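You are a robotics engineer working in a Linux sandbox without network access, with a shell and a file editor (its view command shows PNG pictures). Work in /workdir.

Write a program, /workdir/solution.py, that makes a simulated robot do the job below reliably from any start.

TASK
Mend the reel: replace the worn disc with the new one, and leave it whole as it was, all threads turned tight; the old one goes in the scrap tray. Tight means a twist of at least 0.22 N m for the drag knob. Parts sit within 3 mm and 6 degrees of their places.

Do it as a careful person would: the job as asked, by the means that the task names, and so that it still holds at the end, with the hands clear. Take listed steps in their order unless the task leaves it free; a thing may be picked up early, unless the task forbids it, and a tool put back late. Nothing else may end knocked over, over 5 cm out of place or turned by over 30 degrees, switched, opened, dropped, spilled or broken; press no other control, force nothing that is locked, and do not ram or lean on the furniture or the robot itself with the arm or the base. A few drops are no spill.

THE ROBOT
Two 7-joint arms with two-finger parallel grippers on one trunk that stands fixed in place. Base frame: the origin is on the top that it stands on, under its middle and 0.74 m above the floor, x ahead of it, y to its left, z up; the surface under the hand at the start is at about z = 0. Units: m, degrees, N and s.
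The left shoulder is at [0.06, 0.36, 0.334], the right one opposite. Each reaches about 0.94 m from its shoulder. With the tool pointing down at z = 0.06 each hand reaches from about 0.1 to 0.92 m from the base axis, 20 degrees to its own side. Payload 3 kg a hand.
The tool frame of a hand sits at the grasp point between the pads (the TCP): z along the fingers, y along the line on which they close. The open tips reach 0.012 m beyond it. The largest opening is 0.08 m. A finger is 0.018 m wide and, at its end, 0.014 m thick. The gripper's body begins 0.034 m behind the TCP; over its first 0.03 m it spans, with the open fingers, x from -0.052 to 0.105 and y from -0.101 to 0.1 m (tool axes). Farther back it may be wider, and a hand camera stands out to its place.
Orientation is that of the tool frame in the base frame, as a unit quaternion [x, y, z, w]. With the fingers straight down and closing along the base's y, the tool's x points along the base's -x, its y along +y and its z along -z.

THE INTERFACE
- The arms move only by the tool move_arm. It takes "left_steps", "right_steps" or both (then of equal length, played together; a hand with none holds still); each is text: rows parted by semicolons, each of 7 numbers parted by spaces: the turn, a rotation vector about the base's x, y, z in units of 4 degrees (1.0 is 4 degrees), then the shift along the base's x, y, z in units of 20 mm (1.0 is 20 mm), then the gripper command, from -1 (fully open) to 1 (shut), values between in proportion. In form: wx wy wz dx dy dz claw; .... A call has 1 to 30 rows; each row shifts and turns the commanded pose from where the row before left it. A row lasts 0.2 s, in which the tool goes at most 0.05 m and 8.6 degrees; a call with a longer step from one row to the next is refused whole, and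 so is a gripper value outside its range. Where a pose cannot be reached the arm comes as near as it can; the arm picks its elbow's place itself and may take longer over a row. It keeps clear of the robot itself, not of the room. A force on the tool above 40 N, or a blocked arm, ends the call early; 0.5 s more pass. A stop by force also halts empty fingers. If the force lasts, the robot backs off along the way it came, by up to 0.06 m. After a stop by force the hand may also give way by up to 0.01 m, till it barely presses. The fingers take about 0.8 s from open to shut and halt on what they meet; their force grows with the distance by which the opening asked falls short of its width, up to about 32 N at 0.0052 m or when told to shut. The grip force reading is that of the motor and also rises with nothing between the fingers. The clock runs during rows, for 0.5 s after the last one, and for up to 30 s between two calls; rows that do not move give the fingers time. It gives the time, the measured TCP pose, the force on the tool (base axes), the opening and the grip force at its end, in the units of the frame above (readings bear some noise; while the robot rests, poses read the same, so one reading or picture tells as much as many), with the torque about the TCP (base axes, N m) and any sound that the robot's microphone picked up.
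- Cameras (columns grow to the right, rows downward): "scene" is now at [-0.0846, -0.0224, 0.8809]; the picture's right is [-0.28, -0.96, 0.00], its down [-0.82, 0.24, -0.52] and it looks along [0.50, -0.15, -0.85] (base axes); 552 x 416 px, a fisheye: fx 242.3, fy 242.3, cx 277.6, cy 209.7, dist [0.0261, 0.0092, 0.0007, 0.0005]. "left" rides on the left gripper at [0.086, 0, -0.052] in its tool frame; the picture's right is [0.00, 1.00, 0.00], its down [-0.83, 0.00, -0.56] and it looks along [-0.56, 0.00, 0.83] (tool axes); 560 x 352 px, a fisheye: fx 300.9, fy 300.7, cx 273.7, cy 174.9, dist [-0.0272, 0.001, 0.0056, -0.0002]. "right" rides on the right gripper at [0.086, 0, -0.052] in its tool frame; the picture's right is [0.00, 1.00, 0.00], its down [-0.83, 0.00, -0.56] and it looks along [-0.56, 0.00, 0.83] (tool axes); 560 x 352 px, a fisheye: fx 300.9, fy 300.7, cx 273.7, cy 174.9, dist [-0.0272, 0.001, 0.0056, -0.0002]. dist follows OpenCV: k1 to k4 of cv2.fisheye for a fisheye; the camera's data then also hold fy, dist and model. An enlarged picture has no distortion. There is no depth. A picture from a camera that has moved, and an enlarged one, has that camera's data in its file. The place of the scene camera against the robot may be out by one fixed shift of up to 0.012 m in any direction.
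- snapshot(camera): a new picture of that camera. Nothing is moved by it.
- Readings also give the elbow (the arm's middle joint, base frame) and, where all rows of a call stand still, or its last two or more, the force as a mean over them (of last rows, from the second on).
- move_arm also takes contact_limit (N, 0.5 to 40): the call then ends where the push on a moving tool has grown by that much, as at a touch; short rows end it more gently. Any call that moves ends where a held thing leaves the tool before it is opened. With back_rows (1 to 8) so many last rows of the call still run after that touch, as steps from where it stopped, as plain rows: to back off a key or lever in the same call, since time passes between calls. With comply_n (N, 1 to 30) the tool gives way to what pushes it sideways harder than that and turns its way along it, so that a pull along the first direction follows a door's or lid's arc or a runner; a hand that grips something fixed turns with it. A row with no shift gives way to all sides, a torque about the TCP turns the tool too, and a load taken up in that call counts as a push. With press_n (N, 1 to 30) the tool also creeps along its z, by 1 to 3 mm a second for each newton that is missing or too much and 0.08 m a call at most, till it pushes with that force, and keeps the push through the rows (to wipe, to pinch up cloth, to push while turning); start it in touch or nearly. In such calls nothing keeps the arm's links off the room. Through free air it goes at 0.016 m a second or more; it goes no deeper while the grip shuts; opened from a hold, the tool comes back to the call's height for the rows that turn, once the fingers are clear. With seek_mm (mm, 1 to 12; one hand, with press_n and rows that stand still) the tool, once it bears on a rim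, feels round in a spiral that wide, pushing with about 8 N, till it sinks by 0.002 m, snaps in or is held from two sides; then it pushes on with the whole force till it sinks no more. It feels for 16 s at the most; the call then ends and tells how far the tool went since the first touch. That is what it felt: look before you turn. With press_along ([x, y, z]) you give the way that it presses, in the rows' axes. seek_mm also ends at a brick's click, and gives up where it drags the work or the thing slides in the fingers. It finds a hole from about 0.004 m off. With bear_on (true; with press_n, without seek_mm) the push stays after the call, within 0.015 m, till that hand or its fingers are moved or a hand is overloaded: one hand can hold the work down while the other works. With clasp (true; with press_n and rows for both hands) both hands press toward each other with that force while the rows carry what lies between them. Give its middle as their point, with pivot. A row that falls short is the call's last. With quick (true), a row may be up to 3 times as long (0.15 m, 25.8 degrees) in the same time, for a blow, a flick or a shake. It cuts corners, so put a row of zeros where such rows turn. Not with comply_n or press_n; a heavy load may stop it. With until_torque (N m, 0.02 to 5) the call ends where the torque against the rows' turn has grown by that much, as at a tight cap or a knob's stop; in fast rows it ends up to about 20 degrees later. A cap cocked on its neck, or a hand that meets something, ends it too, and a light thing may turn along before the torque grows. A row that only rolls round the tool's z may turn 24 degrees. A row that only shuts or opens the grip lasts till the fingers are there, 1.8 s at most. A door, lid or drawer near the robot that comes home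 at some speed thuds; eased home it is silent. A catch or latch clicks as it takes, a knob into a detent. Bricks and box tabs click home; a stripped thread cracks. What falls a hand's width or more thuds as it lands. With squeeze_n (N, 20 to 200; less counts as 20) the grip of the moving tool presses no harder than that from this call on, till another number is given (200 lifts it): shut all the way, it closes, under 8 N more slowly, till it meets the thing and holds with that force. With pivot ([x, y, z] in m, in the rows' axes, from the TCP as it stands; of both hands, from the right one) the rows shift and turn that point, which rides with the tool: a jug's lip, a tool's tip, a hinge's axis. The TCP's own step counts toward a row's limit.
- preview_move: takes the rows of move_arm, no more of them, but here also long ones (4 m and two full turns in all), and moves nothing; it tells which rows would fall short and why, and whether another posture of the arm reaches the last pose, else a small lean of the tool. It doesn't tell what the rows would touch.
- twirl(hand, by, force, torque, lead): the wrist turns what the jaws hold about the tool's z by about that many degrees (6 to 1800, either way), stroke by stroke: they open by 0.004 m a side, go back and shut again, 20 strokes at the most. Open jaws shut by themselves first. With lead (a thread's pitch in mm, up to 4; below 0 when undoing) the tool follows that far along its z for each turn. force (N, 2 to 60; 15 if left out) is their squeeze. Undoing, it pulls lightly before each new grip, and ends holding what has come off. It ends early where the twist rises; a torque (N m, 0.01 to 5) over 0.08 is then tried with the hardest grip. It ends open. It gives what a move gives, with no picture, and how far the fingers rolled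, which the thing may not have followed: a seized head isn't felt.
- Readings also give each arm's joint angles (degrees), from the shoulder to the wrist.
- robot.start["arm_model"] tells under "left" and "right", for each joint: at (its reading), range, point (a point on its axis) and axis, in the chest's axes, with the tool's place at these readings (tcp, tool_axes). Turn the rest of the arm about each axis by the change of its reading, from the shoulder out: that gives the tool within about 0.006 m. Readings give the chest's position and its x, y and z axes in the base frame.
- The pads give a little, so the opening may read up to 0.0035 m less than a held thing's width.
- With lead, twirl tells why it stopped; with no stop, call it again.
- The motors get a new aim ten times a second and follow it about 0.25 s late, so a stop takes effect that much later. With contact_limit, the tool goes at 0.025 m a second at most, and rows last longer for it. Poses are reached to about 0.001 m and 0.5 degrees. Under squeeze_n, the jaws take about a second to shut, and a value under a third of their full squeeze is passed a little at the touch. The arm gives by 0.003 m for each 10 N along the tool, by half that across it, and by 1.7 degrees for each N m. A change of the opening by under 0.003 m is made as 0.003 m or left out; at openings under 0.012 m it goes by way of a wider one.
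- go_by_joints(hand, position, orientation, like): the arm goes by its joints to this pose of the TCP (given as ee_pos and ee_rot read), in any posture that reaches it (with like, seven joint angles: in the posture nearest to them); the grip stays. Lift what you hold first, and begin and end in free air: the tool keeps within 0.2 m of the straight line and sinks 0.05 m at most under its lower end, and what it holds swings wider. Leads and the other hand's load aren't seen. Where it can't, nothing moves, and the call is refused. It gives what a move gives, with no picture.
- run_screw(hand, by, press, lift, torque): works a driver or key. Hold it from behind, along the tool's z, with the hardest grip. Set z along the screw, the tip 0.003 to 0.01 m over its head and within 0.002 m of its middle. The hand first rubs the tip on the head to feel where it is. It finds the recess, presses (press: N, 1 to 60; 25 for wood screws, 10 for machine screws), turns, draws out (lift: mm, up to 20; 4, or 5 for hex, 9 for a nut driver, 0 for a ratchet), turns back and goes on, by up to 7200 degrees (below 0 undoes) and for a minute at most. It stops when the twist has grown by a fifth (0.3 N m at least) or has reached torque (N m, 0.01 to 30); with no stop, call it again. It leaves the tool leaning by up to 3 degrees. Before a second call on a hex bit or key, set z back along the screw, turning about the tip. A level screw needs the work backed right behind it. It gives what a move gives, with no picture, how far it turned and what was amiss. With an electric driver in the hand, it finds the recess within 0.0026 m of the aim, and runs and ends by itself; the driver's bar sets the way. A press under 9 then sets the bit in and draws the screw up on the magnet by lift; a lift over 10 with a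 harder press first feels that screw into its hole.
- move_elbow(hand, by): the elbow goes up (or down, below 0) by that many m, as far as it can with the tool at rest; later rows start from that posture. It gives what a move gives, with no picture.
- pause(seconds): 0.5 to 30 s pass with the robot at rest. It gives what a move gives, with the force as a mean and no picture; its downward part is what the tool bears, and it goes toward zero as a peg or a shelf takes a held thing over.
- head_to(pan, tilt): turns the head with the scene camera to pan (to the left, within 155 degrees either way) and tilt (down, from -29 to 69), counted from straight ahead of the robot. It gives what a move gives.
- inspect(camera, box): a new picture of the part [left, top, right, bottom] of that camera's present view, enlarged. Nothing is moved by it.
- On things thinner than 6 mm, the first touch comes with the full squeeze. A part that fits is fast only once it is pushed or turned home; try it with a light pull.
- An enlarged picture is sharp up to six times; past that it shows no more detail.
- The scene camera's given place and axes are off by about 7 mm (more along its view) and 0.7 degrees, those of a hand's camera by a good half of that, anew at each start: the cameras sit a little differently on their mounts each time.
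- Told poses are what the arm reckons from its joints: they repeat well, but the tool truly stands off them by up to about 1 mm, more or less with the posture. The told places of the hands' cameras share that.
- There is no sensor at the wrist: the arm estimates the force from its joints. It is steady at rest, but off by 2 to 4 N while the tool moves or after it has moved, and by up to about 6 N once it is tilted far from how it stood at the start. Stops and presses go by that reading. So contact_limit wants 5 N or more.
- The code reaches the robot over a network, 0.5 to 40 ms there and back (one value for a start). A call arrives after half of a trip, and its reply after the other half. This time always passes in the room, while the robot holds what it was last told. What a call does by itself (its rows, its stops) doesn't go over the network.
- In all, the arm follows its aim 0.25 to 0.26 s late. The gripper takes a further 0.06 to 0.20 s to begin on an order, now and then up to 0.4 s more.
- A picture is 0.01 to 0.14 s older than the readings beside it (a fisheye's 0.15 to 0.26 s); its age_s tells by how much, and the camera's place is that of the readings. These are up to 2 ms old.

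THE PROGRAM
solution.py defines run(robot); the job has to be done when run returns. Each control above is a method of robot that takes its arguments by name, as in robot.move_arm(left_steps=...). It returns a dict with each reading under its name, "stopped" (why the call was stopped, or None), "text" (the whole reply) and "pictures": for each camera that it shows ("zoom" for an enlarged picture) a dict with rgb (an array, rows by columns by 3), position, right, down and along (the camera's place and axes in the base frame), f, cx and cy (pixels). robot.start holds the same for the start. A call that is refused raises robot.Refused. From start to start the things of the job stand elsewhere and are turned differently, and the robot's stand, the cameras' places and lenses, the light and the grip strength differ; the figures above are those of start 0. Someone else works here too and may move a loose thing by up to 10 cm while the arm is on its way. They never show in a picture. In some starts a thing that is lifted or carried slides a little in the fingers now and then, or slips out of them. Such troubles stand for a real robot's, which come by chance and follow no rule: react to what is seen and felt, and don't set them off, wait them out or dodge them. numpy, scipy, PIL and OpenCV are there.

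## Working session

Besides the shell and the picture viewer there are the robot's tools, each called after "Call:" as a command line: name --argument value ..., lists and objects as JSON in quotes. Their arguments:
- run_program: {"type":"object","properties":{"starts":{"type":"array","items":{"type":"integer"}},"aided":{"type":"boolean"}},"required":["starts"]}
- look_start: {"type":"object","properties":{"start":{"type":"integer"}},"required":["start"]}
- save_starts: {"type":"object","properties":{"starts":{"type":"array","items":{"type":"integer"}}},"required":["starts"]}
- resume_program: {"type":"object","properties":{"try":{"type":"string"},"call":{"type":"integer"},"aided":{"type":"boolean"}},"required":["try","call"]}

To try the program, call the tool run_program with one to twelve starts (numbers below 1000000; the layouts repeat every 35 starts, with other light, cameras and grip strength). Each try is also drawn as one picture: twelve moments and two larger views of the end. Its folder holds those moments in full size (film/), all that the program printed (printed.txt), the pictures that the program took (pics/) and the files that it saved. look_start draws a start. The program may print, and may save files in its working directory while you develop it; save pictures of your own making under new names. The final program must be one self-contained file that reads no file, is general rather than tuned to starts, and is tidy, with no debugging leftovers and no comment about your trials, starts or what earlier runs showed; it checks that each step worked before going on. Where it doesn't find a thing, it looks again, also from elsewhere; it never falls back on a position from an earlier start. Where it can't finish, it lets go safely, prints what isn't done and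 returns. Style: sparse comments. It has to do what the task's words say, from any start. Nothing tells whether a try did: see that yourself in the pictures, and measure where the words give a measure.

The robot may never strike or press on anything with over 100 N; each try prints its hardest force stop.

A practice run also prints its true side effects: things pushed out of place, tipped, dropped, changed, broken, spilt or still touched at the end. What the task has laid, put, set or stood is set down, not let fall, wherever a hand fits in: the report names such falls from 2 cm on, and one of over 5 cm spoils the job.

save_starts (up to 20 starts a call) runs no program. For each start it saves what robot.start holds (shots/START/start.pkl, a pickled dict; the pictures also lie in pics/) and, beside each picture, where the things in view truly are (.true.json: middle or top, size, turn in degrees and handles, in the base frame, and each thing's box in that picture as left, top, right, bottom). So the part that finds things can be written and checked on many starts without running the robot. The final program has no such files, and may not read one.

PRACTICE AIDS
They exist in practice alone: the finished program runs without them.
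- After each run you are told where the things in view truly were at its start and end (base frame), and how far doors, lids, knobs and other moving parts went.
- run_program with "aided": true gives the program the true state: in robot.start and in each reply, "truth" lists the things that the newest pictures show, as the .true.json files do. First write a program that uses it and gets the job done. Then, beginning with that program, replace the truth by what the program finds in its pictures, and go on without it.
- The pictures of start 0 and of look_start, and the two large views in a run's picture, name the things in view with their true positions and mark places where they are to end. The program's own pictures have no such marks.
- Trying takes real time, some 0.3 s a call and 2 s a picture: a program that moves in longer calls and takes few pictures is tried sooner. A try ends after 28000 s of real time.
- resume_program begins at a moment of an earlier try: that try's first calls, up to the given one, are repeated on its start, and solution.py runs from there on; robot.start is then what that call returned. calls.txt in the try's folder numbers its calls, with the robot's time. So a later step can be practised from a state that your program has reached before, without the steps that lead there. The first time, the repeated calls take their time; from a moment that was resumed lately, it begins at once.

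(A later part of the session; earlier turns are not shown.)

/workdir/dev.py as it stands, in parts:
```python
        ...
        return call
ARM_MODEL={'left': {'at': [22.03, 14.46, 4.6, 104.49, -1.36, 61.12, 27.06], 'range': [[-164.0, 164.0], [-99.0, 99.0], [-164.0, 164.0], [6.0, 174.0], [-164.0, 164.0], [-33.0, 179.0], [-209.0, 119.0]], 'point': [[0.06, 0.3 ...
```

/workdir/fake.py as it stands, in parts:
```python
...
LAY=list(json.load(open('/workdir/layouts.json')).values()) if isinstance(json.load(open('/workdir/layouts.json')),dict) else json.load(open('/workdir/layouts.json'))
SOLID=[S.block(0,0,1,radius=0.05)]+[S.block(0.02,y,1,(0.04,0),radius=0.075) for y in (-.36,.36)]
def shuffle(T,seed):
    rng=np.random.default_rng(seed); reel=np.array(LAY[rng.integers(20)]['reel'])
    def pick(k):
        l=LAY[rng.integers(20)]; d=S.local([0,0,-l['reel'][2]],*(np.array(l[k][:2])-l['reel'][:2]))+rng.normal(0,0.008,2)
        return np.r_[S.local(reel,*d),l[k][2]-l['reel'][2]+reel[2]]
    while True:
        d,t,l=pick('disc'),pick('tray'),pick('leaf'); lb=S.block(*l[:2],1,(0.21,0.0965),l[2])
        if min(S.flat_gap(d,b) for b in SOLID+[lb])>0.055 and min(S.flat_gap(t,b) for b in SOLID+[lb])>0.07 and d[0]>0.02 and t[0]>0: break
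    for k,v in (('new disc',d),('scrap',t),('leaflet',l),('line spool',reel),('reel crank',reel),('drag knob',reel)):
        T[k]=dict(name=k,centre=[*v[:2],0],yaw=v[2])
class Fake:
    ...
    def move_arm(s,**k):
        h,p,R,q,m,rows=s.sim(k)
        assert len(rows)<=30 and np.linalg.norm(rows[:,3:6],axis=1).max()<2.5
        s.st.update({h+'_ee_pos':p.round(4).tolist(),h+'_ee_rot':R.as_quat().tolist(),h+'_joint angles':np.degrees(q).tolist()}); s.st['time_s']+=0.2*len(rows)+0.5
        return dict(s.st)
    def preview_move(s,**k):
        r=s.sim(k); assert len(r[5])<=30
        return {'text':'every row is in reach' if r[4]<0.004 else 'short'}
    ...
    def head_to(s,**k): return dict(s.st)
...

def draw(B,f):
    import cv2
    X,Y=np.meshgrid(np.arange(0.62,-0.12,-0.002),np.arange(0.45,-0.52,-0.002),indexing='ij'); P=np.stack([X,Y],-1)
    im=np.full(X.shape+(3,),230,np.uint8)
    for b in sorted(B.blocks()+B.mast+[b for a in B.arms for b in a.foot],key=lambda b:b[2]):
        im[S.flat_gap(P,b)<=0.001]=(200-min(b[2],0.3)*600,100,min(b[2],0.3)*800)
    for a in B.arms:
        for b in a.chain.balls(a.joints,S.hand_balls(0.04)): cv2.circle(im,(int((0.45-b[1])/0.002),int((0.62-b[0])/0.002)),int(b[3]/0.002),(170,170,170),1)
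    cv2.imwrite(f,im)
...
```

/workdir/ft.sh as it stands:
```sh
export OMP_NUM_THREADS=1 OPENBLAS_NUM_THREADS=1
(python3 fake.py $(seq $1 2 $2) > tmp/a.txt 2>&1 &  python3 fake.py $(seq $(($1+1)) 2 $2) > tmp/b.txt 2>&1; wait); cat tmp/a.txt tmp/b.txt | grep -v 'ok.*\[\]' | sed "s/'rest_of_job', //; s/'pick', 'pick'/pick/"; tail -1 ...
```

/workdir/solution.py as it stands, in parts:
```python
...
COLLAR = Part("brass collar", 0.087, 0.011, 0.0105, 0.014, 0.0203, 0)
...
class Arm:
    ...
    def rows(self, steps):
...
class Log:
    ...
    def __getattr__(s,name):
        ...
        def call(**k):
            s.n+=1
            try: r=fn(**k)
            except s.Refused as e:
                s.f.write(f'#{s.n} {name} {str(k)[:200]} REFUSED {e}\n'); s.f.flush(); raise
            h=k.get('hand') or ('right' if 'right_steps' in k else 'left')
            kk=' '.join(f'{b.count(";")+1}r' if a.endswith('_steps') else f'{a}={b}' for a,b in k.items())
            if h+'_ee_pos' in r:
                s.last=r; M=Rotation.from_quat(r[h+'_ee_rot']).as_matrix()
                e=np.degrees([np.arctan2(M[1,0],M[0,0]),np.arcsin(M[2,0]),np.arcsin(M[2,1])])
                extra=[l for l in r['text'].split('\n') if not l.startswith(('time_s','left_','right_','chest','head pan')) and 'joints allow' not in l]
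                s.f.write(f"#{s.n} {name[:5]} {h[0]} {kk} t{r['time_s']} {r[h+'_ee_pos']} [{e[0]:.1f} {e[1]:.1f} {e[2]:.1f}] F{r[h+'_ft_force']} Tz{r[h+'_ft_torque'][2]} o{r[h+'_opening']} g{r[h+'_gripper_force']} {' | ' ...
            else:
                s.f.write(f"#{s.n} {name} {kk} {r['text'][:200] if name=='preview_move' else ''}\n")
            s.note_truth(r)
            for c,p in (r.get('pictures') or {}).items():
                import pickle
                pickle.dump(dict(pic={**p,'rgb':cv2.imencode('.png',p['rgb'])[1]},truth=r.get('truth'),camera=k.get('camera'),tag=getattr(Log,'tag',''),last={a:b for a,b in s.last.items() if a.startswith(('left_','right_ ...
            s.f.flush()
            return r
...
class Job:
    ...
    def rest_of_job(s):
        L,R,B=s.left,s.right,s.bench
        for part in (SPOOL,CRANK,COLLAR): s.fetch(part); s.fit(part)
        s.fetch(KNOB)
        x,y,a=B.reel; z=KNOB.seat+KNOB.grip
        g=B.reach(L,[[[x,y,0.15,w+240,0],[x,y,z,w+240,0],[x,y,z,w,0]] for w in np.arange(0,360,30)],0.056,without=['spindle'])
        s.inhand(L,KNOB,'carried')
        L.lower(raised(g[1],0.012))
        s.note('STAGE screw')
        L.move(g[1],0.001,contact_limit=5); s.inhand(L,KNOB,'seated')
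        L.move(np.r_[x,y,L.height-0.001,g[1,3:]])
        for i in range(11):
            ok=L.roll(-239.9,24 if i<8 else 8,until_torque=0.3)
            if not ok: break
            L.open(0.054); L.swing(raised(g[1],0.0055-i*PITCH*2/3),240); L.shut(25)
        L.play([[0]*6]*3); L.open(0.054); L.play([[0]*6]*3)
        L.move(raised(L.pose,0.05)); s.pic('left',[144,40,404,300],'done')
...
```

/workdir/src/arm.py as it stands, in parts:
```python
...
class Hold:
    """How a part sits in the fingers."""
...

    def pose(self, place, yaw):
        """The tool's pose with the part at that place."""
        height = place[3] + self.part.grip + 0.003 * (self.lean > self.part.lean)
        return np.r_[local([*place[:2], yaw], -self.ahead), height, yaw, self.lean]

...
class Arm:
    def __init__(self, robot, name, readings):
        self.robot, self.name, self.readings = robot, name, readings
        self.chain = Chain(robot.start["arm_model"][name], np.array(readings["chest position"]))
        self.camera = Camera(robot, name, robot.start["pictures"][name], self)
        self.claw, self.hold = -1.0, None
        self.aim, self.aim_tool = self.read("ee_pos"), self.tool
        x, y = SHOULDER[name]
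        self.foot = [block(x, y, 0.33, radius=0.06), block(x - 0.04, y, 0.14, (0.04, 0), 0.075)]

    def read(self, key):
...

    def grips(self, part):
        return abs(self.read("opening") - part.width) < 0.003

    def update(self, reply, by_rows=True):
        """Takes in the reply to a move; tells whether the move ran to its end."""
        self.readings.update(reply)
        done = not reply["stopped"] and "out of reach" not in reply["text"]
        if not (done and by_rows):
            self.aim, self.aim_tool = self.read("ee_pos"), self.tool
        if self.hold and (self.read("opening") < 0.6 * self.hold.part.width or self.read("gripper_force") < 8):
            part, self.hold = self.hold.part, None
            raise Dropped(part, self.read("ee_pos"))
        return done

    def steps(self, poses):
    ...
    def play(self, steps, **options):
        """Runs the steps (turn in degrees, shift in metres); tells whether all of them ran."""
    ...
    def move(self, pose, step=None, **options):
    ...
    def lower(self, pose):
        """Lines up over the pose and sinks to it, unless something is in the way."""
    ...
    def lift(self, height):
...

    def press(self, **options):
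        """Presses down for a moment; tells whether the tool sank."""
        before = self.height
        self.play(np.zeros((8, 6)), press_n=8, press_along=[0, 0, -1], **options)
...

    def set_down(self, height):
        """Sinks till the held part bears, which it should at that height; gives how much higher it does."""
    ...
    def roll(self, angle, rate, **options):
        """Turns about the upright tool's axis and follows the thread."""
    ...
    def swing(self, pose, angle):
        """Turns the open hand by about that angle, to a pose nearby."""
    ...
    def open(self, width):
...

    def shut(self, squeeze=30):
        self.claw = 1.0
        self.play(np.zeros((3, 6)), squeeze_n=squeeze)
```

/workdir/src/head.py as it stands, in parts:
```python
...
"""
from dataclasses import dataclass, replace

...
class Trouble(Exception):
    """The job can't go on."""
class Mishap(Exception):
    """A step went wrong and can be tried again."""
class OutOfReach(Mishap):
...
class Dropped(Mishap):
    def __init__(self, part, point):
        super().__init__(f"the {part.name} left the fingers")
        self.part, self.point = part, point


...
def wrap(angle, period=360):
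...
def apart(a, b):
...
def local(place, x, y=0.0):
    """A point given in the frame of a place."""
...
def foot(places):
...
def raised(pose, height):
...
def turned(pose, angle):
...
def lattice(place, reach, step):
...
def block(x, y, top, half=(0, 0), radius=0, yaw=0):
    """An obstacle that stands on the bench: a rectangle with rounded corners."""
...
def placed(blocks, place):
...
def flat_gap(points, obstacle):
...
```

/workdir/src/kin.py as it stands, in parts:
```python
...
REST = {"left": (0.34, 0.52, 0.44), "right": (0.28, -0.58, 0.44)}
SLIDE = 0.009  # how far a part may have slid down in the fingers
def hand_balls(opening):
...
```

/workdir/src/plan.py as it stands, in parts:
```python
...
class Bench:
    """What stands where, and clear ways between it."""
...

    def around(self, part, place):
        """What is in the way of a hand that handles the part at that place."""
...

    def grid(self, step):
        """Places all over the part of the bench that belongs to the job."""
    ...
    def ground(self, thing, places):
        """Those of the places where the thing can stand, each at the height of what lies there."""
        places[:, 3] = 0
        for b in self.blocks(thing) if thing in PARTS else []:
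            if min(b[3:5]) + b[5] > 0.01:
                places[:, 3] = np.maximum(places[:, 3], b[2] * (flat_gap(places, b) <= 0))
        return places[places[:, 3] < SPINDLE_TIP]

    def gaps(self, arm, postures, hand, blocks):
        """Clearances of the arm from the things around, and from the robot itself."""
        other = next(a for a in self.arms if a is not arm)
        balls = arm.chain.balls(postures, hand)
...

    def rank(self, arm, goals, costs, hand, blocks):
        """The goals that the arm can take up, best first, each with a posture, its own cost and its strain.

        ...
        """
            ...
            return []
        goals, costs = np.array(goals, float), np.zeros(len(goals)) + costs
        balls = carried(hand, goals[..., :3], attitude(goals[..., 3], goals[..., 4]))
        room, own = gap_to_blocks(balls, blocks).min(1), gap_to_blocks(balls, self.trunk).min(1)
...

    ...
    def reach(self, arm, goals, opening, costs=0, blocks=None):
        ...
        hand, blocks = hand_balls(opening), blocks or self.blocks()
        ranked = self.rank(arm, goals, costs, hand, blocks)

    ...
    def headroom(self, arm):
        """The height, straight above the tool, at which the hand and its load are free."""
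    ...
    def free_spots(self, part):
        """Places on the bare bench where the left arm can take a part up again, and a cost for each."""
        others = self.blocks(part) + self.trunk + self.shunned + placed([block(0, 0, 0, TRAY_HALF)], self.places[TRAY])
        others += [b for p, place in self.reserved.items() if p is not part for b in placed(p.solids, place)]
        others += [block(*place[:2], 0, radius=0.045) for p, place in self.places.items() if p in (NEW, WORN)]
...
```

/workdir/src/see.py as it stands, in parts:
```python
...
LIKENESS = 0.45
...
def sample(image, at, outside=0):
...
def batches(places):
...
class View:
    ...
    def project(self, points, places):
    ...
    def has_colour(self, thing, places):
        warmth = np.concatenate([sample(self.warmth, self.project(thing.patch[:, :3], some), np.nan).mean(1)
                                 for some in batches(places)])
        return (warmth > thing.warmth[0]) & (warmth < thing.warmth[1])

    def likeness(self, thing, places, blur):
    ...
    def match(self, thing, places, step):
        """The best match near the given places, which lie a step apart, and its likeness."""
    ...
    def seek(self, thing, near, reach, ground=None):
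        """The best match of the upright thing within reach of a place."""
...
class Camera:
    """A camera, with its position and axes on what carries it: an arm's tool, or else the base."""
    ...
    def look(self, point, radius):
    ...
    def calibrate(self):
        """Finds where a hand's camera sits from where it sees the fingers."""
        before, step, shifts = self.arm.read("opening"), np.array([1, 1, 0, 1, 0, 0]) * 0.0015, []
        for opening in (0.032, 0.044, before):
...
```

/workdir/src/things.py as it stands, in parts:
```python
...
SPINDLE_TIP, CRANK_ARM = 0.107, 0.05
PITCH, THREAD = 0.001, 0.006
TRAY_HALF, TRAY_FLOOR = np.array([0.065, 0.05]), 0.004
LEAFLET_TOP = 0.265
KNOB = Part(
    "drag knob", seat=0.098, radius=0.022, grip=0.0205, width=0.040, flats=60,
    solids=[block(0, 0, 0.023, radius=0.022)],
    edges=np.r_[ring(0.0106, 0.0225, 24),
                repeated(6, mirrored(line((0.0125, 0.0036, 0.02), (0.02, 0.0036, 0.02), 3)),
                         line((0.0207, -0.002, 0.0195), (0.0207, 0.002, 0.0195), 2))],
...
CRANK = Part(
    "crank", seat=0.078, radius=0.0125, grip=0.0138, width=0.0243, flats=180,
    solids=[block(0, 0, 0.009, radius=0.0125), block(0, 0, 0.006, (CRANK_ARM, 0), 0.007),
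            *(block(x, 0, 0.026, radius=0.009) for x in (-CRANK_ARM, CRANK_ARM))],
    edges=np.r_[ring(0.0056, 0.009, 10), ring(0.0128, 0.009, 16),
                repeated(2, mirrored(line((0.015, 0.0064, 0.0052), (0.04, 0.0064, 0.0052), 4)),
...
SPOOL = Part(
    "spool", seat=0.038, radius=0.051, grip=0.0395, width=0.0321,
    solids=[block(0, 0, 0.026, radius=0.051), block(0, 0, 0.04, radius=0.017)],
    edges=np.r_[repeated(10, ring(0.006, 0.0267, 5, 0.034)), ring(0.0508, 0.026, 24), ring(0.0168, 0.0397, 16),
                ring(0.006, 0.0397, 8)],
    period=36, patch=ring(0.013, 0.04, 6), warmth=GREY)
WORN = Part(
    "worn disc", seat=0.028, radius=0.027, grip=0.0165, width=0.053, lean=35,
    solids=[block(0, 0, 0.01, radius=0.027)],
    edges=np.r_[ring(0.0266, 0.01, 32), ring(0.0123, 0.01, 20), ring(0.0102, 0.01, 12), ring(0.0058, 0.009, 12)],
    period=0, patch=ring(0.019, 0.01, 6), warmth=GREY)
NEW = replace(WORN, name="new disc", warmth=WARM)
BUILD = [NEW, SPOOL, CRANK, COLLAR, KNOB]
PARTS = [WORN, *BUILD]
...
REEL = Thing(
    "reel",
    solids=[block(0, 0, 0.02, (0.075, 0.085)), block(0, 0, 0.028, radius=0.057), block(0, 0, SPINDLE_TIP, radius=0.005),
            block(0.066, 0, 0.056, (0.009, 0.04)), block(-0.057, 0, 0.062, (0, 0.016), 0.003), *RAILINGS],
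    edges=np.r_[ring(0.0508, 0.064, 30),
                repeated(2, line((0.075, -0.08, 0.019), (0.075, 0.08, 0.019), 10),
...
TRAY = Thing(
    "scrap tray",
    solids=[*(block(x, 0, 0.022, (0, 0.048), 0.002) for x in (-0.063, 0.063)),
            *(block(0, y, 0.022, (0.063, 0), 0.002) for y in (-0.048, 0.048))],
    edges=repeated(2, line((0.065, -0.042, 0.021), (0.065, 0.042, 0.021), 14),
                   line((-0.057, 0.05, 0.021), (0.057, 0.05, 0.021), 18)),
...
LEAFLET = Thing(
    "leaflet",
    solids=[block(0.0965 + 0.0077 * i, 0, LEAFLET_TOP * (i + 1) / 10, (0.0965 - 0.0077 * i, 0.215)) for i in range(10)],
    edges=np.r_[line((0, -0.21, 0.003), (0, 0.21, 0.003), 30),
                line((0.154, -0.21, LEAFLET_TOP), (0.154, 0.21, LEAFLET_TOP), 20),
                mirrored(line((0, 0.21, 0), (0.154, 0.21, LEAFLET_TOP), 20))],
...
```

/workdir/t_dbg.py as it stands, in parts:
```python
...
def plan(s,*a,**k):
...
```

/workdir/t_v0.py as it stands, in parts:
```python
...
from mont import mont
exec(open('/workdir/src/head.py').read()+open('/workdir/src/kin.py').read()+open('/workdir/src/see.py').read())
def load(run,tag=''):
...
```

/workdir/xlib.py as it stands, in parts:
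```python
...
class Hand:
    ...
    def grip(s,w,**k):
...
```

```bash
cd /workdir && cat > src/job.py <<'E'
# The job

AHEAD_OF_ROBOT = np.array([0.25, -0.05, 15, 0, 0, 0])
HOVER = 0.048
STROKE = 240
TIGHT = 0.22


class Job:
    def __init__(self, robot):
        self.robot, self.readings = robot, dict(robot.start)
        self.left, self.right = self.arms = [Arm(robot, name, self.readings) for name in ("left", "right")]
        self.bench = Bench(self.arms)
        self.places = self.bench.places
        self.head, self.yaws, self.tight = None, {}, False
        self.unsure, self.lost, self.tries = False, set(), Counter()

    # Looking

    def locate(self, camera, thing, near, reach=0.12):
        """Looks for the thing round a place and notes where it is; tells whether it was seen."""
        view = camera.look(foot(near), reach + np.abs(thing.edges[:, :2]).max())
        place, likeness = view.seek(thing, near, reach, self.bench.ground)
        if thing in PARTS and (likeness < LIKENESS or apart(place, self.bench.reel) > 0.003):
            step = [0.0004, 0.0004, 8 * (thing.period > 0), 0.002, 0, 0]
            spindle = lattice([*self.bench.reel[:2], near[2], 0.068, 0, 0], [0, 0, thing.period / 2, 0.04, 0, 0], step)
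            guesses = [(place, likeness), view.match(thing, spindle, step),
                       view.match(thing, place[None], [0.004, 0.004, 6, 0.004, 12, 12])]
            place, likeness = guesses[np.argmax(np.add([guess[1] for guess in guesses], [0, 0.05, -0.12]))]
        seen = likeness > LIKENESS * (0.6 if camera.arm and camera.arm.hold else 1)
        if seen:
            self.places[thing] = place
        return seen

    def find(self, arm, thing):
        """The place of a thing that should be under the hand."""
        arm.camera.calibrate()
        if not any(self.locate(camera, thing, self.places[thing]) for camera in (arm.camera, self.head)):
            self.lost.add(thing)
            raise Mishap(f"the {thing.name} is not where it was")
        return self.places[thing]

    def search(self, thing, near, reach=0.12):
        """Looks all over the bench, nearest first: from the head, then from the hands."""
        spots = [near, *sorted(self.bench.grid(0.2), key=lambda spot: apart(spot, near))]
        if self.locate(self.head, thing, near, reach):
            spots[0] = self.places[thing]
        if any(self.locate(self.head, thing, spot) for spot in spots):
            return
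        for spot in spots:
            goals = [[[*local([*spot[:2], yaw], back), 0.14, yaw, 0]] for yaw in range(0, 360, 30) for back in (0, 0.08)]
            for arm in self.arms:
                with suppress(OutOfReach):
                    self.make_way(arm)
                    self.bench.reach(arm, goals, 0.08)
                    arm.open(0.08)
                    if self.locate(arm.camera, thing, spot):
                        return
                    break
        raise Trouble(f"the {thing.name} is nowhere to be seen")

    def read_yaws(self):
        """Notes how the parts on the spindle are turned."""
        view = self.head.look(foot(self.seat(CRANK)), 0.1)
        for part in self.bench.stack:
            place, likeness = view.seek(part, self.places[part], 0.012)
            if likeness > 0.7 * LIKENESS:
                self.places[part][2] = place[2]

    def survey(self):
        self.make_way()
        for pan in (-15, -40, 10):
            self.readings.update(self.robot.head_to(pan=pan, tilt=69))
            self.head = Camera(self.robot, "scene", self.robot.snapshot(camera="scene")["pictures"]["scene"])
            view = self.head.look(foot(AHEAD_OF_ROBOT), 0.52)
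            reel, likeness = view.seek(REEL, AHEAD_OF_ROBOT, 0.3)
            reel, likeness = self.head.look(foot(reel), 0.15).match(REEL, reel[None], [0.004, 0.004, 1, 0.008, 0, 0])
            if likeness > 0.8 * LIKENESS:
                break
        else:
            raise Trouble("the reel is nowhere to be seen")
        self.head.position[2] -= reel[3]
        self.places[REEL] = reel * [1, 1, 1, 0, 0, 0]
        self.yaws = dict.fromkeys(PARTS, reel[2] + 90)
        self.places.update({part: self.seat(part) for part in PARTS if part is not NEW})
        self.read_yaws()
        self.yaws.update({part: self.places[part][2] for part in self.bench.stack})
        for thing in (LEAFLET, TRAY, NEW):
            self.search(thing, self.bench.reel, 0.4)
        self.left.open(KNOB.width + 0.014)
        for height, reach in ((LEAFLET_TOP + 0.04, 0.06), (0.16, 0.02)):
            self.centre_on_reel(self.left, height, reach)

    def centre_on_reel(self, arm, height, reach):
        """Finds the spindle from two opposite sides, and shifts all that the head has seen to match."""
        goals = [[[*self.bench.reel[:2], height, yaw + turn, 0] for turn in (0, way)]
                 for yaw in range(0, 360, 30) for way in (-180, 180)]
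        for _ in range(3):
            found = []
            goal = self.bench.reach(arm, goals, 0.06, self.bench.random.random(len(goals)) / 5)
            arm.camera.calibrate()
            for turn in (0, goal[1, 3] - goal[0, 3]):
                arm.swing(turned(goal[0], turn), turn)
                view = arm.camera.look(foot(self.seat(CRANK)), SPOOL.radius + reach)
                found.append(view.seek(SPOOL, self.places[SPOOL], reach))
            if min(likeness for _, likeness in found) > 0.8 * LIKENESS:
                shift = np.mean([place[:2] for place, _ in found], 0) - self.bench.reel[:2]
                for place in [self.head.position, *self.places.values()]:
                    place[:2] += shift
                return
        raise Trouble("the hand's camera doesn't find the spool")

    def take_stock(self):
        self.make_way()
        for thing in (LEAFLET, TRAY, *PARTS):
            if thing in self.lost:
                self.search(thing, self.places[thing])
                self.lost.remove(thing)
            elif thing not in self.bench.stack:
                self.locate(self.head, thing, self.places[thing])
        self.read_yaws()
        self.unsure = False

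    def seat(self, part):
        return np.r_[self.bench.reel[:2], self.yaws[part], part.seat, 0, 0]

    def seated(self, part):
        error = self.places[part] - self.seat(part)
        aligned = part is not CRANK or abs(wrap(error[2], CRANK.period)) < 4.5
        return abs(error[3]) < 0.0025 and aligned and (part is not KNOB or self.tight)

    def scrapped(self):
        if WORN not in self.places or TRAY not in self.places:
            return False
        inside = placed([block(0, 0, 0, TRAY_HALF - WORN.radius)], self.places[TRAY])[0]
        return flat_gap(self.places[WORN], inside) < 0.002 and self.places[WORN][3] < 0.012

    # Handling

    def make_way(self, worker=None):
        """Takes the arms to rest, all but the one that is to work."""
        for arm in self.arms:
            if arm is not worker and np.linalg.norm(arm.aim - REST[arm.name]) > 0.02:
                self.bench.reach(arm, [[[*REST[arm.name], yaw, 0]] for yaw in (150, 180, 210)], 0.08)

    def withdraw(self):
        for arm in self.arms:
            if not arm.hold and arm.claw > 0.9:
                arm.open(arm.read("opening") + 0.012)
            height = self.bench.headroom(arm)
            if height > arm.aim[2]:
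                arm.lift(height)

    def descent(self, hold, place, yaw):
        """The poses over a place and at it."""
        pose = hold.pose(place, yaw)
        by_reel = apart(place, self.bench.reel) < 0.09
        return [raised(pose, SPINDLE_TIP + 0.022 - place[3] if by_reel else HOVER), pose]

    def grasps(self, part, leans):
        place, yaws = self.places[part], self.places[part][2] + np.arange(0, 360, part.flats or 15)
        if part in self.bench.stack:
            leans = [part.lean]
            if part.lean:
                yaws = self.bench.reel[2] + np.array([90, -90])
        goals = [self.descent(Hold.planned(part, lean), place, yaw) for yaw in yaws for lean in leans]
        if part is KNOB and part in self.bench.stack:
            goals = [[*goal, turned(goal[1], STROKE)] for goal in goals]
        return goals

    def pick(self, arm, part, leans):
        self.make_way(arm)
        for _ in range(4):
            expected, threaded = self.places[part], part in self.bench.stack
            opening = part.width + (0.005 if threaded and part.lean else 0.014)
            arm.open(opening)
            hover = self.bench.reach(arm, self.grasps(part, leans), opening, 0, self.bench.around(part, expected))[0]
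            place = self.find(arm, part)
            turn = wrap(place[2] - hover[3], part.flats) if part.flats else 0
            if np.linalg.norm(foot(place - expected)) < 0.006 and abs(turn) < 8:
                break
        else:
            raise Mishap(f"the {part.name} doesn't keep its place")
        hold = Hold.planned(part, hover[4])
        pose = hold.pose(place, hover[3] + turn)
        if threaded and part is KNOB:
            pose[:2] = self.bench.reel[:2]
        hold.droop = part.radius * np.radians(np.linalg.norm(place[4:]))
        arm.lower(pose)
        if arm.height > pose[2] + 0.004 + hold.droop:
            raise Mishap(f"the fingers don't get down round the {part.name}")
        hold.ahead = local([0, 0, -pose[3]], *(place[:2] - arm.read("ee_pos")[:2]))[0]
        hold.twist = place[2] - pose[3]
        if threaded and part is KNOB:
            self.unscrew(arm, pose)
        else:
            arm.grip(part)
        arm.hold = hold
        del self.places[part]
        if not arm.lift(hover[2]):
            raise Mishap(f"the {part.name} catches on something")

    def take(self, part, arms=None):
        """Picks the part up, in the way that it is fitted if that can be done, or else in any way."""
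        for arm in arms or self.arms:
            for leans in ([part.lean], [0, 20, 35]):
                with suppress(OutOfReach):
                    self.pick(arm, part, leans)
                    return arm
        raise OutOfReach(f"no hand gets at the {part.name}")

    def release(self, arm, hover):
        part = arm.hold.part
        self.places[part] = arm.hold.place(arm.pose)
        arm.open(part.width + (0.005 if part.lean else 0.009))
        if not arm.lift(hover[2]):
            raise Mishap("the hand catches on something")
        self.find(arm, part)

    def parking(self, hold):
        """Goals, opening and costs for setting a part down on the bench."""
        spots, costs = self.bench.free_spots(hold.part)
        return [self.descent(hold, spot, spot[2]) for spot in spots], hold.part.width + 0.016, costs

    def reserve_room(self):
        for part in (SPOOL, CRANK):
            hold = Hold.planned(part, 0)
            for goal, *_ in self.bench.rank(self.left, *self.parking(hold), self.bench.blocks())[:1]:
                self.bench.reserved[part] = hold.place(goal[1])

    def park(self, arm):
        self.bench.reserved.pop(arm.hold.part, None)
        for last in (False, False, True):
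            hover, pose = self.bench.reach(arm, *self.parking(arm.hold))
            if arm.set_down(pose[2]) < SLIDE + arm.hold.droop or last:
                return self.release(arm, hover)
            self.bench.shunned.append(block(*pose[:2], 0, radius=0.03))
            arm.lift(hover[2])

    def clear(self, part):
        """Picks up a part that lies on something else, or first what is in the way of that."""
        try:
            self.take(part)
        except OutOfReach:
            if not self.bench.stack or apart(self.places[part], self.bench.reel) > 0.12:
                raise
            self.take(self.bench.stack[-1])

    def scrap(self, part):
        arm = self.take(part, self.arms[::-1] if self.tries[self.scrap, part] % 2 else self.arms)
        spots = lattice([0, 0, 0], [0.015, 0.008, 170], [0.015, 0.008, 10])
        for _ in range(4):
            tray = self.places[TRAY] + [0, 0, 0, TRAY_FLOOR, 0, 0]
            goals = [self.descent(arm.hold, np.r_[local(tray, x, y), tray[2:]], tray[2] + yaw) for x, y, yaw in spots]
            costs, blocks = 5 * np.hypot(*spots.T[:2]), self.bench.around(part, tray)
            hover, pose = self.bench.reach(arm, goals, part.width + 0.007, costs, blocks)
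            if apart(self.find(arm, TRAY), tray) < 0.003:
                break
        if arm.set_down(pose[2]) > SLIDE + arm.hold.droop:
            raise Mishap(f"the {part.name} doesn't get down into the tray")
        self.release(arm, hover)
        self.find(arm, TRAY)

    def fit(self, part):
        arm, seat = self.take(part), self.seat(part)
        hold = arm.hold
        if arm is not self.left or hold.lean != part.lean:
            return self.park(arm)
        turns = np.arange(0, 360, 180 if part.lean else part.period or 30)
        yaw = self.bench.reel[2] + 90 if part.lean else seat[2] - hold.twist
        goals = [self.descent(hold, seat, yaw + turn) for turn in turns]
        if part is KNOB:
            goals = [[*goal, turned(goal[1], -STROKE)] for goal in goals]
        costs = 0.5 * (turns > 0) * (part in (SPOOL, CRANK))
        hover, pose = self.bench.reach(arm, goals, part.width + 0.006, costs, self.bench.around(part, seat))[:2]
        arm.lower(raised(hover, -0.01))
        height = pose[2] + THREAD * (part is KNOB)
        if arm.set_down(height) > SLIDE and (not arm.press(seek_mm=4) or arm.set_down(height) > SLIDE):
            raise Mishap(f"the {part.name} doesn't go down the spindle")
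        if part is KNOB:
            self.screw_on(arm, np.r_[seat[:2], pose[2:]])
            arm.lift(hover[2])
            self.find(arm, KNOB)
            self.unsure = True
        else:
            self.release(arm, hover)

    # The drag knob

    def unscrew(self, arm, pose):
        self.tight = False
        for stroke in range(1, 16):
            arm.grip(KNOB)
            arm.roll(STROKE, 24)
            if arm.tug() and arm.lift(SPINDLE_TIP + 0.005 + KNOB.grip):
                return
            arm.open(KNOB.width + 0.014)
            arm.swing(raised(pose, min(stroke * PITCH * STROKE / 360, THREAD)), -STROKE)
        raise Mishap("the drag knob doesn't come off")

    def screw_on(self, arm, pose):
        arm.move(raised(pose, arm.height - 0.001 - pose[2]))
        arm.roll(-STROKE, 16, press_n=5, press_along=[0, 0, -1])
        if arm.tug():
            raise Mishap("the drag knob hasn't caught the thread")
        self.places[KNOB] = self.seat(KNOB)
        arm.open(KNOB.width + 0.014)
        for stroke in range(1, 16):
            arm.swing(raised(pose, max(THREAD - stroke * PITCH * STROKE / 360, 0)), STROKE)
            arm.grip(KNOB, 25)
            self.tight = self.tighten(arm, pose[3] - STROKE)
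            arm.open(KNOB.width + 0.014)
            if self.tight:
                return
        raise Mishap("the drag knob doesn't get tight")

    def tighten(self, arm, end):
        """Turns the knob till the tool's yaw is end, or till it is tight; tells whether it is.

        One reading of the twist is too rough, so each stop is checked in small steps. The lobes pry the jaws apart
        at about twice the twist asked for, which also keeps the thread from stripping.
        """
        pried = arm.read("opening") + 0.0004
        for _ in range(8):
            twists = []
            for most, options in [(STROKE, {"until_torque": 0.3})] + [(6, {})] * 6:
                rest = (arm.pose[3] - end + 30) % 360 - 30
                if rest < 1:
                    return False
                arm.roll(-min(rest, most), 12, **options)
                twists.append(arm.read("ft_torque")[2])
                if arm.read("opening") > pried or sum(twists[-4:]) / 4 > 2 * TIGHT:
                    return True
        return False

    # The order of work

    def next_step(self):
        """What is to be done next, and to what, going by where things are; None once all is done."""
        stack = self.bench.stack
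        for part in PARTS:
            place = self.places[part]
            astray = part not in stack and (place[3] > 0.006 or place[4:].any())
            if astray and not (part is WORN and self.scrapped()) and self.tries[self.clear, part] < 4:
                return self.clear, part
        if stack != BUILD[:len(stack)] or not all(self.seated(part) for part in stack):
            return self.scrap if stack[-1] is WORN else self.take, stack[-1]
        if not self.scrapped() and (self.tries[self.scrap, WORN] < 4 or stack == BUILD):
            return self.scrap, WORN
        return (self.fit, BUILD[len(stack)]) if stack != BUILD else None

    def work(self):
        self.survey()
        self.reserve_room()
        for _ in range(15):
            try:
                self.withdraw()
                while True:
                    for arm in self.arms:
                        if arm.hold:
                            self.park(arm)
                    if self.unsure:
                        self.take_stock()
                    step = self.next_step()
                    if not step:
                        return self.make_way()
                    self.tries[step] += 1
                    if self.tries[step] > 7:
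                        raise Trouble(f"the {step[1].name} doesn't get where it should")
                    step[0](step[1])
            except (Mishap, self.robot.Refused) as mishap:
                self.note(mishap)
        raise Trouble("too much has gone wrong")

    def note(self, mishap):
        print(f"Setback: {mishap}.")
        self.unsure = True
        if isinstance(mishap, Dropped):
            self.places[mishap.part] = mishap.place * [1, 1, 1, 0, 0, 0]
            self.lost.add(mishap.part)

    def give_up(self, reason):
        for arm in self.arms:
            with suppress(Mishap, self.robot.Refused):
                if arm.hold:
                    hover = arm.pose
                    arm.set_down(arm.hold.part.grip)
                    self.release(arm, hover)
        with suppress(Mishap, self.robot.Refused):
            self.withdraw()
            self.make_way()
        stack = self.bench.stack
        undone = [f"fitting the {part.name}" for part in BUILD if part not in stack or not self.seated(part)]
        undone += ["scrapping the worn disc"] * (not self.scrapped())
        print(f"Stopped, as {reason}. Not done: {', '.join(undone) or 'the last look'}.")


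def run(robot):
    job = Job(robot)
    try:
        job.work()
        print("The new disc is in, the drag knob is tight and the worn disc lies in the scrap tray.")
    except (Trouble, Mishap, robot.Refused) as reason:
        job.give_up(reason)
E
python3 - <<'E'
def sub(p,a,b,n=1):
    s=open('/workdir/src/'+p).read(); assert s.count(a)>=1,(p,a); open('/workdir/src/'+p,'w').write(s.replace(a,b))
sub('head.py','from dataclasses','from collections import Counter\nfrom contextlib import suppress\nfrom dataclasses')
sub('head.py','part, point):','part, place):')
sub('head.py','self.part, self.point = part, point','self.part, self.place = part, place')
sub('arm.py','''            part, self.hold = self.hold.part, None
            raise Dropped(part, self.read("ee_pos"))''','''            hold, self.hold = self.hold, None
            raise Dropped(hold.part, hold.place(self.pose))''')
sub('arm.py','''    def pose(self, place, yaw):
        """The tool's pose with the part at that place."""''','''    @classmethod
    def planned(cls, part, lean):
        return cls(part, lean, 0.004 * (lean > 0))

    def place(self, pose):
        """The part's place with the tool at that pose."""
        return np.r_[local(pose[[0, 1, 3]], self.ahead), pose[3] + self.twist, pose[2] - self.part.grip, 0, 0]

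    def pose(self, place, yaw):
        """The tool's pose with the part at that place."""''')
sub('arm.py','''    def grips(self, part):
        return abs(self.read("opening") - part.width) < 0.003

''','')
sub('arm.py','''    def shut(self, squeeze=30):
        self.claw = 1.0
        self.play(np.zeros((3, 6)), squeeze_n=squeeze)
''','''    def grip(self, part, squeeze=30):
        self.claw = 1.0
        self.play(np.zeros((3, 6)), squeeze_n=squeeze)
        if abs(self.read("opening") - part.width) > 0.003:
            raise Mishap(f"the fingers have missed the {part.name}")
''')
sub('arm.py','''    def press(self, **options):''','''    def tug(self):
        """Pulls up lightly; tells whether the tool rose."""
        before = self.height
        self.play([[0, 0, 0, 0, 0, 0.002]] * 2)
        return self.height > before + 0.0025

    def press(self, **options):''')
sub('things.py','''    solids=[*(block(x, 0, 0.022,''','''    solids=[block(0, 0, TRAY_FLOOR, TRAY_HALF), *(block(x, 0, 0.022,''')
sub('plan.py',''' + self.shunned + placed([block(0, 0, 0, TRAY_HALF)], self.places[TRAY])''',' + self.shunned')
sub('plan.py','''        others += [b for p, place in self.reserved.items() if p is not part for b in placed(p.solids, place)]''','''        others += [b for p, place in self.reserved.items() for b in placed(p.solids, place)]''')
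sub('plan.py','''        places[:, 3] = 0
        for b in self.blocks(thing) if thing in PARTS else []:
            if min(b[3:5]) + b[5] > 0.01:
                places[:, 3] = np.maximum(places[:, 3], b[2] * (flat_gap(places, b) <= 0))
        return places[places[:, 3] < SPINDLE_TIP]
''','''        places[:, 3] = 0
        if thing not in PARTS:
            return places
        behind_leaflet = placed([block(0.31, 0, LEAFLET_TOP, (0.3, 0.22))], self.places[LEAFLET])
        for b in self.blocks(thing) + behind_leaflet:
            if min(b[3:5]) + b[5] > 0.01:
                places[:, 3] = np.maximum(places[:, 3], b[2] * (flat_gap(places, b) <= 0))
        return places[places[:, 3] < SPINDLE_TIP]
''')
sub('plan.py','def rank(self, arm, goals, costs, hand, blocks):','def rank(self, arm, goals, opening, costs, blocks):')
sub('plan.py','''        goals, costs = np.array(goals, float), np.zeros(len(goals)) + costs
''','''        goals, costs, hand = np.array(goals, float), np.zeros(len(goals)) + costs, hand_balls(opening)
''')
sub('plan.py','self.rank(arm, goals, costs, hand, blocks)','self.rank(arm, goals, opening, costs, blocks)')
sub('see.py','''        warmth = np.concatenate([sample(self.warmth, self.project(thing.patch[:, :3], some), np.nan).mean(1)
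                                 for some in batches(places)])
        return (warmth > thing.warmth[0]) & (warmth < thing.warmth[1])
''','''        warmth = np.concatenate([sample(self.warmth, self.project(thing.patch[:, :3], some), np.nan)
                                 for some in batches(places)])
        return (np.nansum(warmth - thing.warmth[0], 1) > 0) & (np.nansum(warmth - thing.warmth[1], 1) < 0)
''')
sub('see.py','''        """Finds where a hand's camera sits from where it sees the fingers."""
''','''        """Finds, once, where a hand's camera sits from where it sees the fingers."""
        if self.calibrated:
            return
''')
E
cat > ed.py <<'E'
def sub(p,a,b):
    p='/workdir/'+(p if '/' in p or p.startswith(('dev','fake')) else 'src/'+p)
    s=open(p).read(); assert s.count(a)==1,(p,s.count(a),a); open(p,'w').write(s.replace(a,b))
E
cat > build.sh <<'E'
#!/bin/sh
# ./build.sh [dev files...]  ; no args = final build
cd /workdir && cat src/head.py src/things.py src/see.py src/kin.py src/arm.py src/plan.py src/job.py "$@" > solution.py && python3 -c "import solution"
E
./build.sh && awk 'length>120{print FILENAME": "FNR}' src/*.py; wc -l solution.py
```

```text
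src/job.py: 51
1246 solution.py
```

```bash
cd /workdir && python3 - <<'E'
from ed import sub
sub('job.py','''            goals = [[[*local([*spot[:2], yaw], back), 0.14, yaw, 0]] for yaw in range(0, 360, 30) for back in (0, 0.08)]''','''            goals = [[[*local([*spot[:2], yaw], off), 0.14, yaw, 0]] for yaw in range(0, 360, 30) for off in (0, 0.08)]''')
old=open('old/dev.py').read()
model=old[old.index('ARM_MODEL={'):]
open('dev.py','w').write('''

import time as _time, pickle as _pickle, traceback as _tb
NAMES={KNOB:'drag knob',COLLAR:'brass collar',CRANK:'reel crank',SPOOL:'line spool',WORN:'worn disc',NEW:'new disc',TRAY:'scrap'}
class Log:
    def __init__(s,robot):
        s.r=robot; s.start=robot.start; s.Refused=robot.Refused; s.f=open('log.txt','w'); s.n=0; s.last=dict(robot.start); s.T={}; s.seen={}; s.job=None
        s.note_truth(robot.start); Log.it=s
    def note(s,*a):
        s.f.write('>> '+' '.join(str(np.round(np.float64(x),4).tolist()) if isinstance(x,(np.ndarray,float,np.floating)) else str(x) for x in a).replace(', ',' ')+'\\n'); s.f.flush()
    def note_truth(s,r):
        out=[]
        for t in r.get('truth') or []:
            s.T[t['name']]=t; d=f"{t['name']} {t.get('centre',t.get('top'))} y{t['yaw']} t{t.get('tilt')}"
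            if s.seen.get(t['name'])!=d: out.append(d); s.seen[t['name']]=d
        if out: s.f.write('      TRUTH '+'; '.join(out)+'\\n')
    def raw(s,name,k): return getattr(s.r,name)(**k)
    def __getattr__(s,name):
        def call(**k):
            s.n+=1
            try: r=s.raw(name,k)
            except s.Refused as e:
                s.f.write(f'#{s.n} {name} {str(k)[:100]} REFUSED {e}\\n'); s.f.flush(); raise
            h=k.get('hand') or ('right' if 'right_steps' in k else 'left')
            kk=' '.join(f'{b.count(";")+1}r' if a.endswith('_steps') else f'{a[:7]}={b}' for a,b in k.items() if a not in('position','orientation','like','hand','press_along'))
            if h+'_ee_pos' in r:
                s.last.update(r); M=Rotation.from_quat(r[h+'_ee_rot']).as_matrix()
                e=np.degrees([np.arctan2(M[1,0],M[0,0]),np.arcsin(M[2,0]),np.arcsin(M[2,1])])
                extra=[l for l in r['text'].split('\\n') if not l.startswith(('time_s','left_','right_','chest','head pan','stops so far')) and 'joints allow' not in l]
                extra=' | '.join(extra).replace('the force on the tool changed by as much as was asked','TOUCH').split('; the commanded')[0]
                held=s.job and getattr(s.job,h).hold
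                s.f.write(f"#{s.n} {name[:2]} {h[0]}{'*' if held else ''} {kk} t{r['time_s']:.0f} {r[h+'_ee_pos']} [{e[0]:.1f} {e[1]:.0f}] F{r[h+'_ft_force']} Tz{r[h+'_ft_torque'][2]} o{r[h+'_opening']} g{r[h+'_gripper_force']} {extra[:200]}\\n".replace(', ',' '))
            elif name=='preview_move' and 'short' in r['text']:
                s.f.write(f"#{s.n} {name} {kk} {r['text'][:200]}\\n")
            s.note_truth(r); s.f.flush()
            return r
        return call
def hook(cls,name):
    def deco(f):
        orig=getattr(cls,name); setattr(cls,name,lambda *a,**k:f(orig,*a,**k))
    return deco
@hook(Camera,'look')
def _(orig,s,point,radius):
    v=orig(s,point,radius); L=Log.it; p=v.picture; v.tag=f'p{L.n:04d} {s.name}'
    _pickle.dump(dict(pic={**p,'rgb':cv2.imencode('.jpg',p['rgb'],[cv2.IMWRITE_JPEG_QUALITY,97])[1]},position=v.position,axes=v.axes,truth=list(L.T.values()),camera=s.name,point=point,
        tag=_tb.extract_stack()[-3].name,places={t.name:q.copy() for t,q in L.job.places.items()},last={a:b for a,b in L.last.items() if a.startswith(('left_','right_'))}),open(f'p{L.n:04d}.pkl','wb'))
    return v
@hook(View,'match')
def _(orig,s,thing,places,step):
    t0=_time.time(); p,l=orig(s,thing,places,step); t=Log.it.T.get(NAMES.get(thing)); e=''
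    if t: e='err '+str(np.round(1000*np.r_[p[:2]-t.get('centre',t.get('top'))[:2],p[3]-t.get('foot_top_z',[0])[0]],1).tolist())
    Log.it.note('see',s.tag,thing.name,f'{l:.2f}',foot(p),np.round(p[[2,4,5]]),e,f'{_time.time()-t0:.1f}s')
    return p,l
@hook(Job,'next_step')
def _(orig,s):
    r=orig(s); Log.it.note('STEP',r and (r[0].__name__,r[1].name)); return r
@hook(Job,'note')
def _(orig,s,m):
    Log.it.note('MISHAP',m); print(f'#{Log.it.n}',end=' '); orig(s,m)
@hook(Job,'__init__')
def _(orig,s,robot):
    orig(s,robot); Log.it.job=s
final_run=run
def run(robot):
    t0=_time.process_time(); R=Log(robot); final_run(R); print('t',R.last['time_s'],'cpu',round(_time.process_time()-t0))
''')
fake=open('old/fake.py').read()
head=fake[:fake.index('def draw(B,f)')].replace("(0.04,0),radius=0.075","(0.04,0),0.075").replace("S.block(*l[:2],1,(0.21,0.0965),l[2])","S.block(*l[:2],1,(0.21,0.0965),0,l[2])")
head=head.replace("s.st['time_s']+=0.2*len(rows)+0.5\n","""s.st['time_s']+=0.2*len(rows)+0.5
        c=rows[-1,6]; s.st[h+'_opening']=s.width if c>0.9 else (1-c)*0.04; s.st[h+'_gripper_force']=30*(c>0.9)
        if c>0.9 and len(k)==1: s.carry+=np.linalg.norm(rows[:,3:6],axis=1).sum()*0.02; s.top=max(s.top,(p[2]+0.02*(np.cumsum(rows[:,5])-rows[:,5].sum())).max())
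""").replace("    nj=0\n","    nj=njl=carry=top=0\n").replace("s.nj+=1","s.nj+=1; s.njl+=s.st[hand+'_gripper_force']>10")
open('fake.py','w').write(head+'''
from solution import hook
if __name__=='__main__':
    @hook(S.Bench,'reach')
    def _(orig,s,arm,goals,opening,costs=0,blocks=None):
        try: return orig(s,arm,goals,opening,costs,blocks)
        except S.OutOfReach:
            import traceback
            r=s.rank(arm,goals,opening,costs,blocks or s.blocks())
            events.append(f"{arm.name[0]}:{[f.name for f in traceback.extract_stack()][-3]}:{len(r)}"); S.Log.it.note('FAIL',events[-1])
            raise
    @hook(S.Arm,'grip')
    def _(orig,s,part,*a): F.width=part.width; orig(s,part,*a)
    S.Arm.set_down=lambda s,h:(s.move(S.raised(s.pose,h-s.aim[2]),0.002,contact_limit=6),0)[1]
    S.Arm.tug=lambda s:s.hold is None
    S.Camera.calibrate=lambda s:None
    S.Job.read_yaws=lambda s:None
    S.Job.tighten=lambda s,arm,end:arm.roll(-200,12)
    def locate(s,camera,thing,near,reach=0):
        B=s.bench
        if camera and sys._getframe(3).f_code.co_name in('pick','scrap') and thing not in B.stack and not (thing is S.TRAY and not camera.arm.hold) and rng.random()<0.2 and thing not in moved:
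            rad=getattr(thing,'radius',0.065)
            for _ in range(50):
                a=rng.random()*7; p=near[:2]+rng.uniform(0.04,0.1)*np.array([np.cos(a),np.sin(a)])
                if min(S.flat_gap(p,b) for b in B.blocks(thing)+SOLID)>rad+0.01+0.04*(thing is S.CRANK):
                    s.places[thing]=np.r_[p,near[2:]]; moved.append(thing); S.Log.it.note('MOVED',thing.name,p); break
        return True
    S.Job.locate=locate
    def survey(s):
        s.make_way(); T={t['name']:t for t in F.start['truth']}
        true=lambda n,d=0:np.array([*T[n].get('centre',T[n].get('top'))[:2],T[n]['yaw']+d,0,0,0.])
        s.places[S.REEL]=true('line spool',90); l=true('leaflet',90); l[:2]=S.local(l,-0.0965)
        s.yaws=dict.fromkeys(S.PARTS,true('line spool')[2]); s.places.update({p:s.seat(p) for p in S.PARTS})
        s.places.update({S.LEAFLET:l,S.TRAY:true('scrap'),S.NEW:true('new disc')}); s.left.open(0.054)
        for h in (0.305,0.16):
            g=s.bench.reach(s.left,[[[*s.bench.reel[:2],h,y+t,0] for t in (0,w)] for y in range(0,360,30) for w in (-180,180)],0.06)
            s.left.swing(g[1],g[1,3]-g[0,3])
    S.Job.survey=survey
    for n in sys.argv[1:]:
        rng=np.random.default_rng(int(n)); moved=[]; events=[]
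        os.makedirs(f'/workdir/tmp/f{n}',exist_ok=True); os.chdir(f'/workdir/tmp/f{n}')
        t=time.time(); F=Fake(n); J=S.Job(S.Log(F)); e='ok'
        try: J.work()
        except (S.Trouble,S.Mishap) as x: e=x
        print(n,e,round(time.time()-t),round(F.st['time_s']),'gbj',F.nj,F.njl,f'carry {F.carry:.1f} top {F.top:.2f}',' '.join(events[:8]),flush=True)
''')
open('ft.sh','w').write('''export OMP_NUM_THREADS=1 OPENBLAS_NUM_THREADS=1
(python3 fake.py $(seq $1 2 $2) > tmp/a.txt 2>&1 &  python3 fake.py $(seq $(($1+1)) 2 $2) > tmp/b.txt 2>&1; wait); cat tmp/a.txt tmp/b.txt | cut -c1-170 | uniq
''')
E
./build.sh dev.py && sh ft.sh 0 9
```

```text
#72 Setback: no hand gets at the worn disc.
#76 Setback: no hand gets at the worn disc.
#80 Setback: no hand gets at the worn disc.
#84 Setback: no hand gets at the worn disc.
#88 Setback: no hand gets at the worn disc.
#92 Setback: no hand gets at the worn disc.
#96 Setback: no hand gets at the worn disc.
0 the worn disc doesn't get where it should 29 211 gbj 0 0 carry 1.4 top 0.17 r:pick:0 r:pick:0 l:pick:0 l:pick:0 l:pick:0 l:pick:0 r:pick:0 r:pick:0
#76 Setback: no hand gets at the worn disc.
#80 Setback: no hand gets at the worn disc.
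#84 Setback: no hand gets at the worn disc.
#88 Setback: no hand gets at the worn disc.
#92 Setback: no hand gets at the worn disc.
#96 Setback: no hand gets at the worn disc.
#100 Setback: no hand gets at the worn disc.
2 the worn disc doesn't get where it should 29 224 gbj 1 1 carry 2.5 top 0.41 r:pick:0 r:pick:0 l:pick:0 l:pick:0 l:pick:0 l:pick:0 r:pick:0 r:pick:0
#60 Setback: the left arm finds no clear way.
4 too much has gone wrong 192 150 gbj 1 0 carry 0.8 top 0.15 l:park:8 l:park:8 l:park:8 l:park:8 l:park:8 l:park:8 l:park:8 l:park:8
#69 Setback: no hand gets at the worn disc.
#73 Setback: no hand gets at the worn disc.
#77 Setback: no hand gets at the worn disc.
#81 Setback: no hand gets at the worn disc.
#85 Setback: no hand gets at the worn disc.
#89 Setback: no hand gets at the worn disc.
#93 Setback: no hand gets at the worn disc.
6 the worn disc doesn't get where it should 30 198 gbj 0 0 carry 1.3 top 0.17 r:pick:0 r:pick:0 l:pick:0 l:pick:0 l:pick:0 l:pick:0 r:pick:0 r:pick:0
#81 Setback: no hand gets at the worn disc.
#85 Setback: no hand gets at the worn disc.
#89 Setback: no hand gets at the worn disc.
#93 Setback: no hand gets at the worn disc.
#97 Setback: no hand gets at the worn disc.
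#101 Setback: no hand gets at the worn disc.
#105 Setback: no hand gets at the worn disc.
8 the worn disc doesn't get where it should 51 236 gbj 0 0 carry 2.3 top 0.42 l:pick:8 l:pick:8 r:pick:0 r:pick:0 l:pick:0 l:pick:0 l:pick:0 l:pick:0
#69 Setback: no hand gets at the worn disc.
#73 Setback: no hand gets at the worn disc.
#77 Setback: no hand gets at the worn disc.
#81 Setback: no hand gets at the worn disc.
#85 Setback: no hand gets at the worn disc.
#89 Setback: no hand gets at the worn disc.
#93 Setback: no hand gets at the worn disc.
1 the worn disc doesn't get where it should 32 200 gbj 0 0 carry 1.3 top 0.17 r:pick:0 r:pick:0 l:pick:0 l:pick:0 l:pick:0 l:pick:0 r:pick:0 r:pick:0
#81 Setback: no hand gets at the worn disc.
#85 Setback: no hand gets at the worn disc.
#89 Setback: no hand gets at the worn disc.
#93 Setback: no hand gets at the worn disc.
#97 Setback: no hand gets at the worn disc.
#101 Setback: no hand gets at the worn disc.
#105 Setback: no hand gets at the worn disc.
3 the worn disc doesn't get where it should 51 219 gbj 3 3 carry 1.9 top 0.28 r:pick:0 r:pick:0 l:pick:0 l:pick:0 l:pick:0 l:pick:0 r:pick:0 r:pick:0
#70 Setback: no hand gets at the worn disc.
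#74 Setback: no hand gets at the worn disc.
#78 Setback: no hand gets at the worn disc.
#82 Setback: no hand gets at the worn disc.
#86 Setback: no hand gets at the worn disc.
#90 Setback: no hand gets at the worn disc.
#94 Setback: no hand gets at the worn disc.
5 the worn disc doesn't get where it should 28 203 gbj 0 0 carry 1.1 top 0.17 r:pick:0 r:pick:0 l:pick:0 l:pick:0 l:pick:0 l:pick:0 r:pick:0 r:pick:0
#71 Setback: no hand gets at the worn disc.
#75 Setback: no hand gets at the worn disc.
#79 Setback: no hand gets at the worn disc.
#83 Setback: no hand gets at the worn disc.
#87 Setback: no hand gets at the worn disc.
#91 Setback: no hand gets at the worn disc.
#95 Setback: no hand gets at the worn disc.
7 the worn disc doesn't get where it should 29 202 gbj 0 0 carry 1.1 top 0.17 r:pick:0 r:pick:0 l:pick:0 l:pick:0 l:pick:0 l:pick:0 r:pick:0 r:pick:0
#71 Setback: no hand gets at the worn disc.
#75 Setback: no hand gets at the worn disc.
#79 Setback: no hand gets at the worn disc.
#83 Setback: no hand gets at the worn disc.
#87 Setback: no hand gets at the worn disc.
#91 Setback: no hand gets at the worn disc.
#95 Setback: no hand gets at the worn disc.
9 the worn disc doesn't get where it should 32 196 gbj 0 0 carry 1.3 top 0.17 r:pick:0 r:pick:0 l:pick:0 l:pick:0 l:pick:0 l:pick:0 r:pick:0 r:pick:0
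```

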